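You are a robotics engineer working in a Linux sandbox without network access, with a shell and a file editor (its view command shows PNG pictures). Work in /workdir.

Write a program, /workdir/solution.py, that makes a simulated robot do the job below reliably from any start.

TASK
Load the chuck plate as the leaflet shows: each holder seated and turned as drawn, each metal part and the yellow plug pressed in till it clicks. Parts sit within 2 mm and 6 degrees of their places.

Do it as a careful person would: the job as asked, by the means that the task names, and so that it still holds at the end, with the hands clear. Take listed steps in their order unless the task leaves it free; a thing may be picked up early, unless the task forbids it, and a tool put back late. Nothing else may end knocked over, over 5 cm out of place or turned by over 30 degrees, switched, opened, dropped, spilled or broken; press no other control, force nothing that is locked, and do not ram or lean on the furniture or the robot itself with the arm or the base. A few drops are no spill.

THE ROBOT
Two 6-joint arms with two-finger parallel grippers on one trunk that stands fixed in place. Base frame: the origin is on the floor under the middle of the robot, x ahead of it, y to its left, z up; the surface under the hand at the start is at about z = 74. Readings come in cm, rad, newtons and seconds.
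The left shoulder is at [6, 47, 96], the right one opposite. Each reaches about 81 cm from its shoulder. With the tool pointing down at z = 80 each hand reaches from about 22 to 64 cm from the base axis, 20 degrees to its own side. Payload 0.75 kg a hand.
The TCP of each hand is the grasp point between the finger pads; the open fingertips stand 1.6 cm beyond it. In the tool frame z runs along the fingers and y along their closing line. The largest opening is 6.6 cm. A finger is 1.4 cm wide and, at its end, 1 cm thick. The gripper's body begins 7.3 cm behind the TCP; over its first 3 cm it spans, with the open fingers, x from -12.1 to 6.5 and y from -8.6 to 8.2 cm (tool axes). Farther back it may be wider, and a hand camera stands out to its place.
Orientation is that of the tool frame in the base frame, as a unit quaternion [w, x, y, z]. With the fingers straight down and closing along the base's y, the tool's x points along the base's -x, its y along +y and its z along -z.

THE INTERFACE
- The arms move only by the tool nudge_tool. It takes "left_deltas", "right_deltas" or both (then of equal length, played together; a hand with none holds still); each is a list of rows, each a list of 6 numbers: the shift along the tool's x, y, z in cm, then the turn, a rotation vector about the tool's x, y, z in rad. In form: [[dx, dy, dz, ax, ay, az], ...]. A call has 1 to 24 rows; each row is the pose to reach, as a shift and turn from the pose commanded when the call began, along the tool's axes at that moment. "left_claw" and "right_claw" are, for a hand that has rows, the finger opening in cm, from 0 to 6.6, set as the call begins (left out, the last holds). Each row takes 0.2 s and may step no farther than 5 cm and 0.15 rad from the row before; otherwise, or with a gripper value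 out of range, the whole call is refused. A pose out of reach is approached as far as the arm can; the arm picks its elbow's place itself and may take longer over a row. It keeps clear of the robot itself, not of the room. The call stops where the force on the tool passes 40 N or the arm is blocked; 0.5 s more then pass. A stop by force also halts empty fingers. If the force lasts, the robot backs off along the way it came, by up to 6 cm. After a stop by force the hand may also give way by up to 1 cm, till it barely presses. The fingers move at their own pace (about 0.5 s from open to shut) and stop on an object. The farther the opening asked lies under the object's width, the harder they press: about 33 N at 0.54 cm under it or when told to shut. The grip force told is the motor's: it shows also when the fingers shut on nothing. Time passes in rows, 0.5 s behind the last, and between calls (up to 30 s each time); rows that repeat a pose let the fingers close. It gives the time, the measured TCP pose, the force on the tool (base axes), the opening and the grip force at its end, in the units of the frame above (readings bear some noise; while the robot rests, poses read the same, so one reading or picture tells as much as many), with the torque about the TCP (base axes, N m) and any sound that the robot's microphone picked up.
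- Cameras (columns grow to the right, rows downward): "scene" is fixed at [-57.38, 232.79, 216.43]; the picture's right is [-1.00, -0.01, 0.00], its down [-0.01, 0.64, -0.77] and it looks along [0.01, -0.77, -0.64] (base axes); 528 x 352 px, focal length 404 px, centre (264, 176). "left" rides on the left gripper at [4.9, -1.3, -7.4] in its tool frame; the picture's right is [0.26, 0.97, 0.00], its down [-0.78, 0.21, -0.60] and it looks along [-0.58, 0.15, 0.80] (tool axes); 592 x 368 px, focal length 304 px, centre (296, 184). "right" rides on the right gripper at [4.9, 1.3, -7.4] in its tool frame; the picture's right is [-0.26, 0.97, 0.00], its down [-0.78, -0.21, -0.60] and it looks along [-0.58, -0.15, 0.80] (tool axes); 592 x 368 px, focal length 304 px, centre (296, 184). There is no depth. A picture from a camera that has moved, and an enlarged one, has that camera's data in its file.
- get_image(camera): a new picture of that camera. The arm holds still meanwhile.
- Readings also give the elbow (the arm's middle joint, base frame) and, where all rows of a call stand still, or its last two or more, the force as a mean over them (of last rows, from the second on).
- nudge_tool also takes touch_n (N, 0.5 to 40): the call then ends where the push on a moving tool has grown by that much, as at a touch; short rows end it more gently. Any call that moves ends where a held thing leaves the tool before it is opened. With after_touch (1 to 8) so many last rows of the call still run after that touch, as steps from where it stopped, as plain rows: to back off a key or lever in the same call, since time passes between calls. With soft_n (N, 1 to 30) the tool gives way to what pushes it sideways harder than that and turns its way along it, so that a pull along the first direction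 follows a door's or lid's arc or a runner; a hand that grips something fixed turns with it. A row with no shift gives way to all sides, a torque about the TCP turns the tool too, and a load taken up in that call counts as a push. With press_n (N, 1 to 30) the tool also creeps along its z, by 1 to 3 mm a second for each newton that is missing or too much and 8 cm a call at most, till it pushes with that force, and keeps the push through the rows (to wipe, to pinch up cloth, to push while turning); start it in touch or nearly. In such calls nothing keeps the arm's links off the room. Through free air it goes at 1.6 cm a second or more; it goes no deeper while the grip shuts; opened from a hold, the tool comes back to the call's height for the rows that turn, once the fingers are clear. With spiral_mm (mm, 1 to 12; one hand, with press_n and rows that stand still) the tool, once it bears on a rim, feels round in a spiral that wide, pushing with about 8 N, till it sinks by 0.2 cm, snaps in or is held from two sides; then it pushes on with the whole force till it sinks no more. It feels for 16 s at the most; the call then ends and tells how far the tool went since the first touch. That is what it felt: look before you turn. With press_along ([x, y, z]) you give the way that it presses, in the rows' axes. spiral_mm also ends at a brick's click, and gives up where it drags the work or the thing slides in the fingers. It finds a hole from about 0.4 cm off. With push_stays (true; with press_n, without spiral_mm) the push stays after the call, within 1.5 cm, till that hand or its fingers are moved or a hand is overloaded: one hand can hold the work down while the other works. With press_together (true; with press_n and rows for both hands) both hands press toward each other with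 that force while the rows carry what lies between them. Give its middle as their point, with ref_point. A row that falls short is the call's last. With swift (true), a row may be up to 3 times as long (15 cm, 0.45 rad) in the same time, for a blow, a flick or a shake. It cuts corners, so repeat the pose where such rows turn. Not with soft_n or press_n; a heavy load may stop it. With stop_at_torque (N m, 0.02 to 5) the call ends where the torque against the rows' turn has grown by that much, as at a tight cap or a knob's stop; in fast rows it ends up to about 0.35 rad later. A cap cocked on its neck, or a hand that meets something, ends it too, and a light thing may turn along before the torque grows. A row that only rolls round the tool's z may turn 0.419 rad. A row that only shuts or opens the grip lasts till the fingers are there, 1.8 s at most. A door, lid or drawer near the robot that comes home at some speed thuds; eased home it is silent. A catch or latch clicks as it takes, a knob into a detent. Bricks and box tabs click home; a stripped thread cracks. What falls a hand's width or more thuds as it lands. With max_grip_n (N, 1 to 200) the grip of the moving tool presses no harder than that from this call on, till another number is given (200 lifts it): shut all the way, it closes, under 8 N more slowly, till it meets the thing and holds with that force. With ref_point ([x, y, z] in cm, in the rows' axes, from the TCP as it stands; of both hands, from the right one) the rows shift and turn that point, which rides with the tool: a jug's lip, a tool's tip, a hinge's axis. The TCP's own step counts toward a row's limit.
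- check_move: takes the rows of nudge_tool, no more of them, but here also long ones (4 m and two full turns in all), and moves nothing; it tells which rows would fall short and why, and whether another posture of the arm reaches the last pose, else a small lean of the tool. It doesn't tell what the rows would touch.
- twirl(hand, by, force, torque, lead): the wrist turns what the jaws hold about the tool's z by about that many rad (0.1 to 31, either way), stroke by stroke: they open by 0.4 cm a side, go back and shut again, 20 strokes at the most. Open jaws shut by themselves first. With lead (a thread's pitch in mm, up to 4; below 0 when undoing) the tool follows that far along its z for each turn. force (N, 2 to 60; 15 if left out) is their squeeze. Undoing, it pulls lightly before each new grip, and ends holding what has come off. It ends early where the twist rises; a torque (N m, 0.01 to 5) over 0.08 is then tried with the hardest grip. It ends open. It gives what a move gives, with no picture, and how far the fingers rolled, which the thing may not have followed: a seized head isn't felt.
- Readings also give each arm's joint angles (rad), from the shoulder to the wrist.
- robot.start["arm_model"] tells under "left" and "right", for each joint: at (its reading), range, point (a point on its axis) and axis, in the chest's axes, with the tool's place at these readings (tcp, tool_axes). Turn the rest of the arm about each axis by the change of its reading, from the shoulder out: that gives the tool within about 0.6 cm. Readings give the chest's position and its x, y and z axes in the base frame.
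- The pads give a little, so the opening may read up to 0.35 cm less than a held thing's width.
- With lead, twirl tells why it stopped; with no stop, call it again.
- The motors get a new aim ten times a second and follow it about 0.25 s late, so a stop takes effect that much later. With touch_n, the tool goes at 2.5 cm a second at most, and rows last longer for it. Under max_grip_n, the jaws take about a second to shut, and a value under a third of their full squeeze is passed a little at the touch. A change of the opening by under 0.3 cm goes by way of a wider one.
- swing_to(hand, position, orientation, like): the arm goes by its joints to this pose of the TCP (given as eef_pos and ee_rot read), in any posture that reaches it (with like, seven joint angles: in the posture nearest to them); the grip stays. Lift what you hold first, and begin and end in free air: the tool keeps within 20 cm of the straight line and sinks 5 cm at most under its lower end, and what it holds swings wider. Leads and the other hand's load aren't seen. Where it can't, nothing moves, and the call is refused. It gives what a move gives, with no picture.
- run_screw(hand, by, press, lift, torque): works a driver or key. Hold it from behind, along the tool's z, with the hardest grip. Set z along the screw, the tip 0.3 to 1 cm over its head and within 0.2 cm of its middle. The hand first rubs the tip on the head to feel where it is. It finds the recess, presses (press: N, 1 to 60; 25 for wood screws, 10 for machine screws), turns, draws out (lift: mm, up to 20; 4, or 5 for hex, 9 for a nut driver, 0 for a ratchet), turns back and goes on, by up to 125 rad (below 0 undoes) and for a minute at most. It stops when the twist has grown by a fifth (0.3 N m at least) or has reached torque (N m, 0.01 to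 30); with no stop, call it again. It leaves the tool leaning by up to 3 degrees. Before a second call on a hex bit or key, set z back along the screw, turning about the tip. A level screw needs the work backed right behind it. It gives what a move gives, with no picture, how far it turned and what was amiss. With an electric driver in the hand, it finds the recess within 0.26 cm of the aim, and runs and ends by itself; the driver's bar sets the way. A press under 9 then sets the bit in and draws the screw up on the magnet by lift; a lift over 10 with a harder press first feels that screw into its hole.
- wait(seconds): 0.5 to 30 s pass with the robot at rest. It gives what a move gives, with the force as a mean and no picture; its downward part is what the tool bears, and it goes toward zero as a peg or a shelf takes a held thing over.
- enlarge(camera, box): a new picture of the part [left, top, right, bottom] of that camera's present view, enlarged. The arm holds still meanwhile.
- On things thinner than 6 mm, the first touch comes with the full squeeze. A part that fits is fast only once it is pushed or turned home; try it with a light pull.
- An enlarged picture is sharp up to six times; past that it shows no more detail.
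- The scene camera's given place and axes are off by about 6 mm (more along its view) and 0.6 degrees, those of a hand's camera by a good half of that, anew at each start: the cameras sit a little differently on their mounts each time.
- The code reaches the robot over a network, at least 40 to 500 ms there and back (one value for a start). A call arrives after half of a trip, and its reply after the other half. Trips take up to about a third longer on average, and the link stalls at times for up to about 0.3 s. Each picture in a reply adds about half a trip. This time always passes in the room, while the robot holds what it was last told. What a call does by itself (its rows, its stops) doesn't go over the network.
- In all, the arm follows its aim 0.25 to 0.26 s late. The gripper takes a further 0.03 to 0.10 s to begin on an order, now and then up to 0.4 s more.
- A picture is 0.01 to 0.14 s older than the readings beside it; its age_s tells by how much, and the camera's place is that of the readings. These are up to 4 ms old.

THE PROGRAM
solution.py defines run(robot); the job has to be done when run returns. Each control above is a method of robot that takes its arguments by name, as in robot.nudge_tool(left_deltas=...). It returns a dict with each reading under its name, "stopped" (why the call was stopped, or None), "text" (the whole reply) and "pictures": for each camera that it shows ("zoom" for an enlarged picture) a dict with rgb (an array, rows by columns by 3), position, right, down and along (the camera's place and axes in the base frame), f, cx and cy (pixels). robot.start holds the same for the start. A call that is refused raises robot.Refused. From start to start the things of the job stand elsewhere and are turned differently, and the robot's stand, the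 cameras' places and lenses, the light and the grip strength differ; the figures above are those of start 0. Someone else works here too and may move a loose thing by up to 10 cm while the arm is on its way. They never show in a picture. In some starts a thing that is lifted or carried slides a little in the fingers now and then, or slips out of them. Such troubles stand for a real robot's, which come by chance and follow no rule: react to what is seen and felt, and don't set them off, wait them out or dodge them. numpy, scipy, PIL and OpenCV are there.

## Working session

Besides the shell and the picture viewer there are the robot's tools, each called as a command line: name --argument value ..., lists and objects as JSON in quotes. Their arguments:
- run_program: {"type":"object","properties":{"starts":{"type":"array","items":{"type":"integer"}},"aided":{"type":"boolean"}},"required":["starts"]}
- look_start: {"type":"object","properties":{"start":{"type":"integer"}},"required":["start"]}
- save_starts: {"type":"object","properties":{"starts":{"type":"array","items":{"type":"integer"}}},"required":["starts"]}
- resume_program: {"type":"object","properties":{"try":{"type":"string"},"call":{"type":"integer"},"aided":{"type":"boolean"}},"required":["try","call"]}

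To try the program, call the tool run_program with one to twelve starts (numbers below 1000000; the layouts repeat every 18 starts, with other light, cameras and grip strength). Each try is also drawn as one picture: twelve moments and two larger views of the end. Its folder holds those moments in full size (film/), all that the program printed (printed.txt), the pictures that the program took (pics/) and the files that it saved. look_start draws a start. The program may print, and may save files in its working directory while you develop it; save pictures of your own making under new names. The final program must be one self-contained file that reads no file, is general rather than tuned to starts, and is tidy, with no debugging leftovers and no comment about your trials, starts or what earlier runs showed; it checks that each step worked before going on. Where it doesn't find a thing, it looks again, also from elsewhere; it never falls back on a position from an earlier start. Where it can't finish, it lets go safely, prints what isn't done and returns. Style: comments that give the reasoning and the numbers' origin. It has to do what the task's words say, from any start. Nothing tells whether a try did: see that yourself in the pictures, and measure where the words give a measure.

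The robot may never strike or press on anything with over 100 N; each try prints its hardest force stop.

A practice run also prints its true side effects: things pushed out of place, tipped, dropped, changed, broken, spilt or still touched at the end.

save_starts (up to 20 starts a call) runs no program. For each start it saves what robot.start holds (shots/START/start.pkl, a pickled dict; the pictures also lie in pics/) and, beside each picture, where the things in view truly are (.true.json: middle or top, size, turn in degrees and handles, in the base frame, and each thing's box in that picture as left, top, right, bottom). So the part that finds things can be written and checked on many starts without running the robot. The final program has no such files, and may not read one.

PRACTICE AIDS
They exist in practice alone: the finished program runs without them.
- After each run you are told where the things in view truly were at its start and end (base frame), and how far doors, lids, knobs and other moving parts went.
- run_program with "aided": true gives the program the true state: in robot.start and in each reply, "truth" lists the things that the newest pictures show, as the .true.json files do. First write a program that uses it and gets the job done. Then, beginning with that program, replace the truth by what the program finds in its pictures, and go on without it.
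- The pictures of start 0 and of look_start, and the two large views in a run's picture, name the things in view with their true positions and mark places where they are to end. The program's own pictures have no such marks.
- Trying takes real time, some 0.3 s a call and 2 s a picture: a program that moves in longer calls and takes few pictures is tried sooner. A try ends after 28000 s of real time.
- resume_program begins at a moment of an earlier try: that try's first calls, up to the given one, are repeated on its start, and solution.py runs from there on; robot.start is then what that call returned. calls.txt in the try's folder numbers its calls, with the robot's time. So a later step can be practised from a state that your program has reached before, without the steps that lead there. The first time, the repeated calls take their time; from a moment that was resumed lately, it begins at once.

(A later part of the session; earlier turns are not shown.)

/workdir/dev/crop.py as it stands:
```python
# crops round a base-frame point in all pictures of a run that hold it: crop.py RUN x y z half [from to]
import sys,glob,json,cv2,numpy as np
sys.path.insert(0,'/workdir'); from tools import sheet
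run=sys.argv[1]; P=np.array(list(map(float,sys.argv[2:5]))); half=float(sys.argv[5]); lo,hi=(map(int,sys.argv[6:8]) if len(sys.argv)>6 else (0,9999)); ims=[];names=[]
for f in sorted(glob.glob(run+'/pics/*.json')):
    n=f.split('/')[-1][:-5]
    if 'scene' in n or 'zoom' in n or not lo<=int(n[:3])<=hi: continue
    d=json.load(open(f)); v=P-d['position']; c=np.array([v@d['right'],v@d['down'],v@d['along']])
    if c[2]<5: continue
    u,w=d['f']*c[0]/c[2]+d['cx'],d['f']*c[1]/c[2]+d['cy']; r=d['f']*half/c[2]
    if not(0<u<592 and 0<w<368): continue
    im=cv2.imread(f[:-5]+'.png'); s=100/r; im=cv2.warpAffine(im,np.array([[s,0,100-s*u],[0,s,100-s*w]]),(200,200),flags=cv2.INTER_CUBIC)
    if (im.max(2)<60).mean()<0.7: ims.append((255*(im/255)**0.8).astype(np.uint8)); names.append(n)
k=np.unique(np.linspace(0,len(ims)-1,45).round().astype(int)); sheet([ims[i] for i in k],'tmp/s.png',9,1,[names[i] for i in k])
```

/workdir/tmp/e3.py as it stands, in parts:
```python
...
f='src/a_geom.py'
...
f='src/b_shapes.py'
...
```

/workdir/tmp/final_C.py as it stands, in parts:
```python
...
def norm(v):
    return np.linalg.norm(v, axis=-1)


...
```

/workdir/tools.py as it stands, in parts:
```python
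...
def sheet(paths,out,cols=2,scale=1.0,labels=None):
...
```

View /workdir/tmp/s.png

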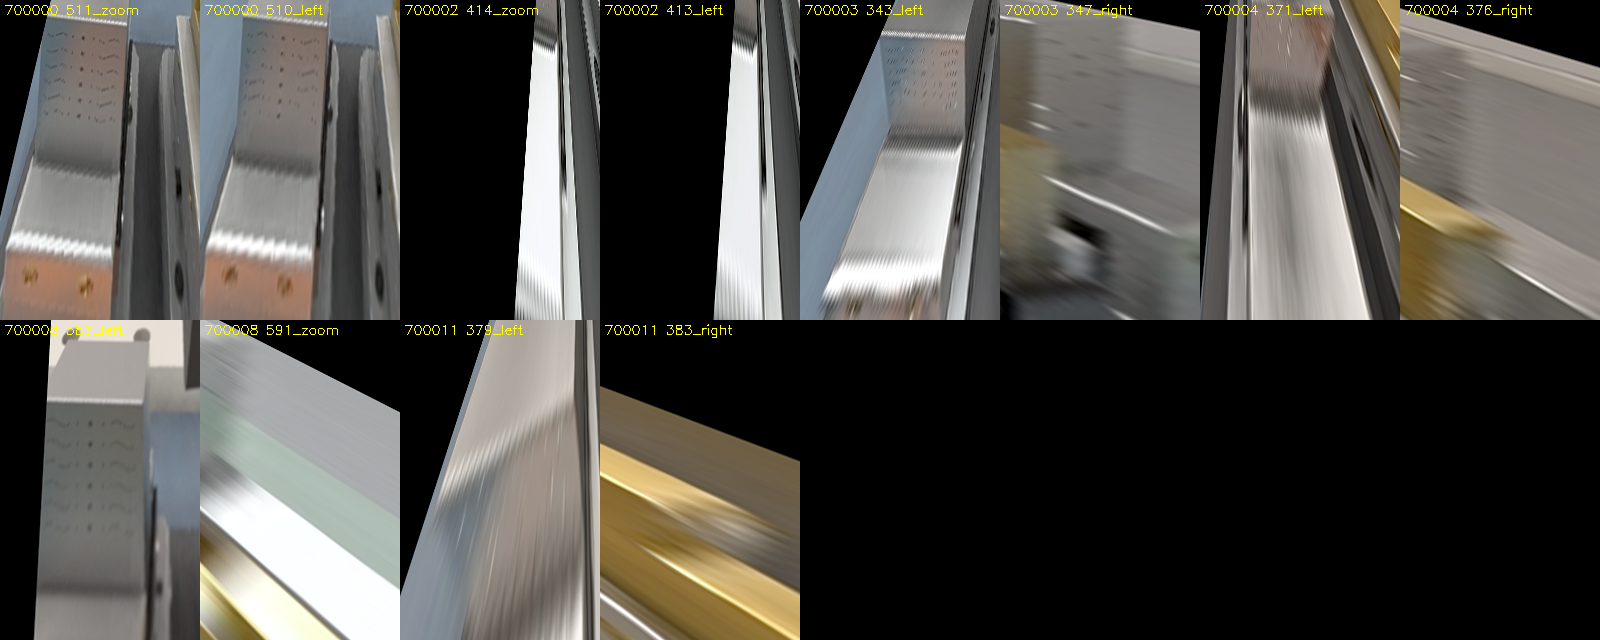

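```bash
cd /workdir && python dev/crop.py runs/055_start700002 36.5 18.5 90 7 330 500 && cp tmp/s.png tmp/a.png; python dev/crop.py runs/055_start700011 36.5 13.5 90 7 170 500 && cp tmp/s.png tmp/b.png
```

```text
(no output)
```

View /workdir/tmp/a.png

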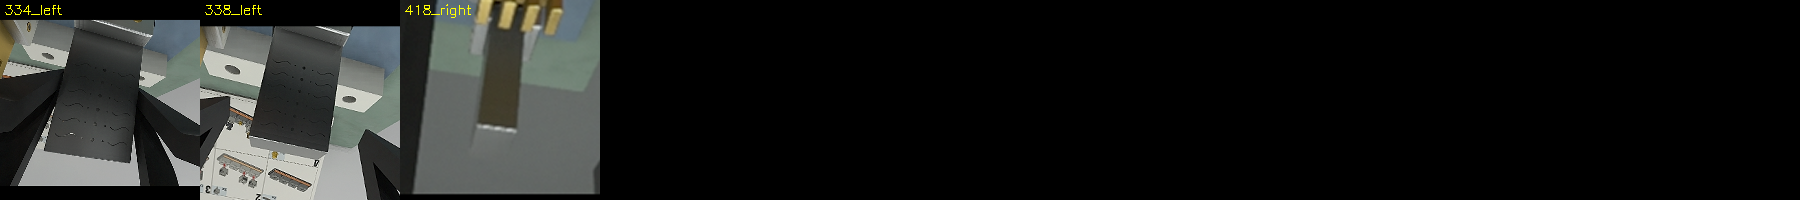

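View /workdir/tmp/b.png

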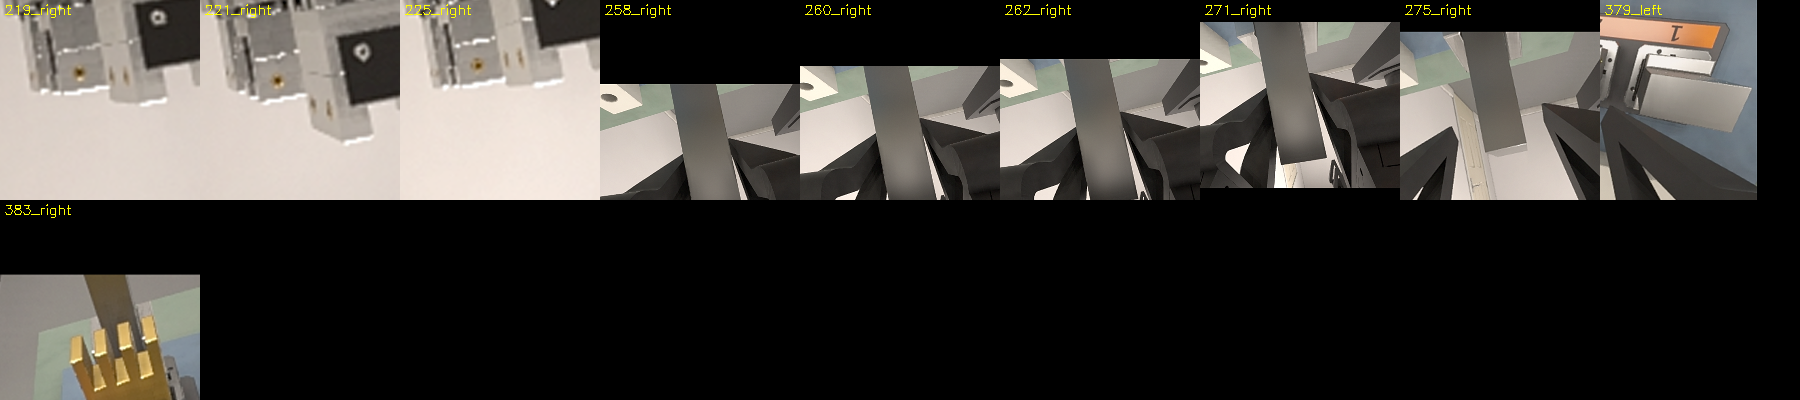

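```bash
cd /workdir && python - <<'E'
import cv2,numpy as np,glob
from tools import sheet
def load(f): im=cv2.imread(f); return cv2.rotate((255*(im/255.)**0.7).astype(np.uint8),cv2.ROTATE_180)
fs=[f for f in sorted(glob.glob('runs/055_start700011/pics/*.png')) if 'zoom' not in f and 'scene' not in f]
fs=[f for f in fs if 226<=int(f.split('/')[-1][:3])<=260]
sheet([load(f) for f in fs],'tmp/b.png',3,0.9,[f.split('/')[-1][:-4] for f in fs])
E
```

```text
(no output)
```

View /workdir/tmp/b.png

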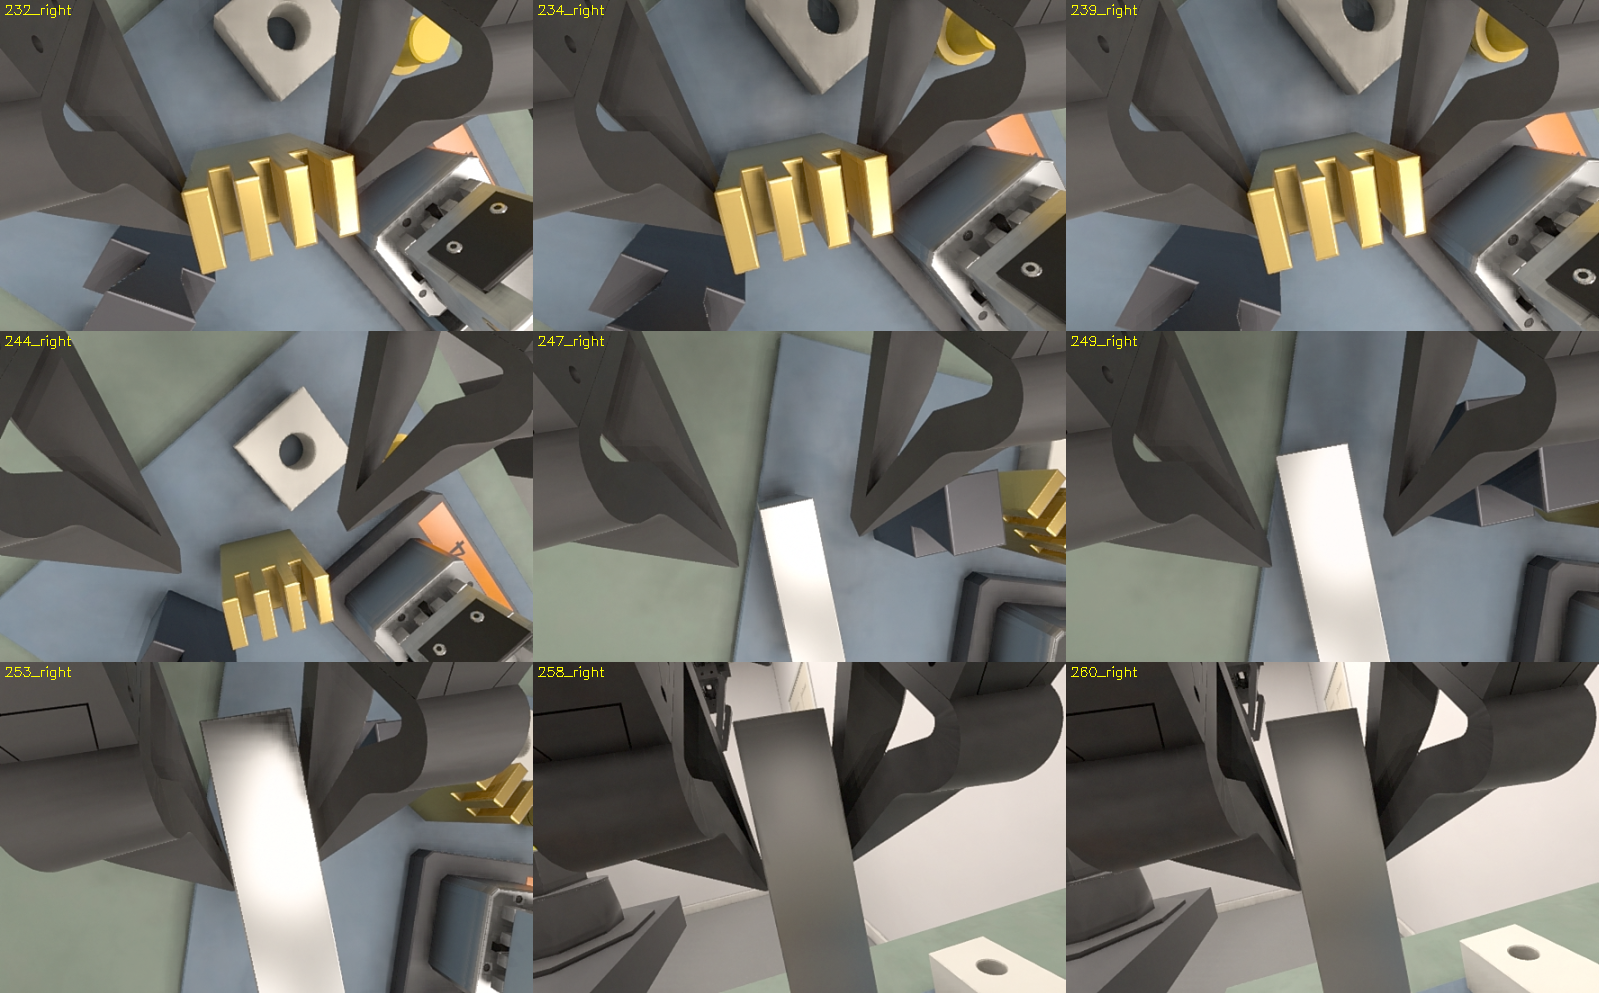

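```bash
cd /workdir && python - <<'E'
import cv2,numpy as np,glob
from tools import sheet
def load(f): im=cv2.imread(f); return cv2.rotate((255*(im/255.)**0.7).astype(np.uint8),cv2.ROTATE_180)
fs=[f for f in sorted(glob.glob('runs/055_start700011/pics/*.png')) if 'zoom' not in f and 'scene' not in f]
fs=[f for f in fs if 178<=int(f.split('/')[-1][:3])<=226]
sheet([load(f) for f in fs],'tmp/b.png',4,0.7,[f.split('/')[-1][:-4] for f in fs])
E
```

```text
(no output)
```

View /workdir/tmp/b.png

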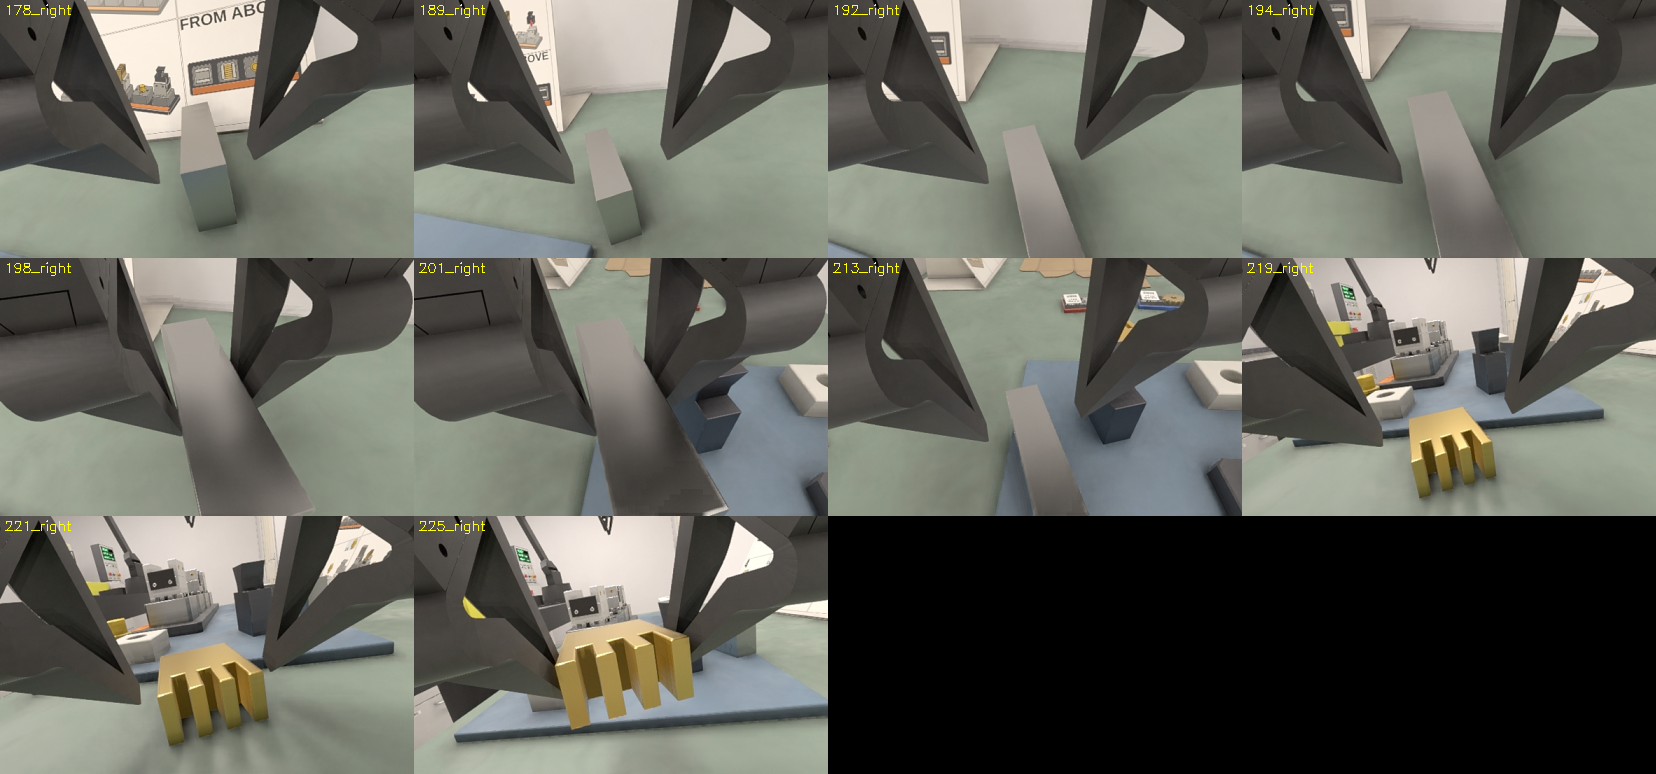

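```bash
cd /workdir && python - <<'E'
import sys,glob,json,cv2,numpy as np
from tools import sheet
P=np.array([66.1,-8.8,76.4]); far=np.array([np.cos(np.radians(22)),np.sin(np.radians(22)),0]); ims=[];names=[]
for f in sorted(glob.glob('runs/055_start700011/pics/*.json')):
    n=f.split('/')[-1][:-5]
    if 'scene' in n or int(n[:3])>176: continue
    d=json.load(open(f)); R=np.array([d['right'],d['down'],d['along']]); im=cv2.imread(f[:-5]+'.png')
    pr=lambda p:(lambda q:np.array([d['f']*q[0]/q[2]+d['cx'],d['f']*q[1]/q[2]+d['cy']]))(R@(p-d['position']))
    c=R@(P-d['position']); u,w=pr(P)
    if c[2]<5 or not(0<u<im.shape[1] and 0<w<im.shape[0]): continue
    s=160/(d['f']*9/c[2]); o=cv2.warpAffine(im,np.array([[s,0,160-s*u],[0,s,160-s*w]]),(320,320),flags=cv2.INTER_CUBIC); o=(255*(o/255)**0.7).astype(np.uint8)
    a=(pr(P+far*6)-[u,w]); a=a/np.linalg.norm(a)*40
    cv2.arrowedLine(o,(270,270),tuple((np.array([270,270])+a).astype(int)),(0,0,255),2); ims.append(o); names.append(n+' arrow=far')
sheet(ims[:10],'tmp/b.png',5,1,names[:10])
E
```

```text
(no output)
```

View /workdir/tmp/b.png

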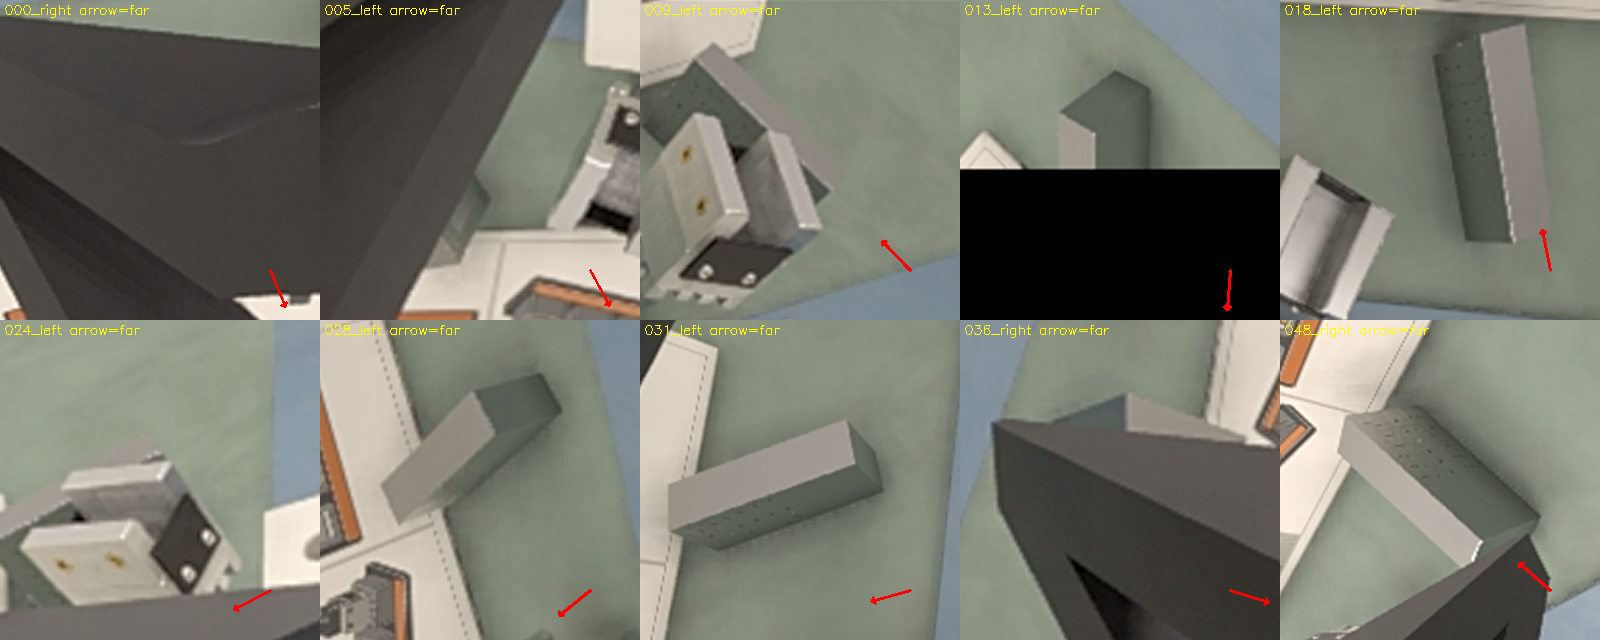

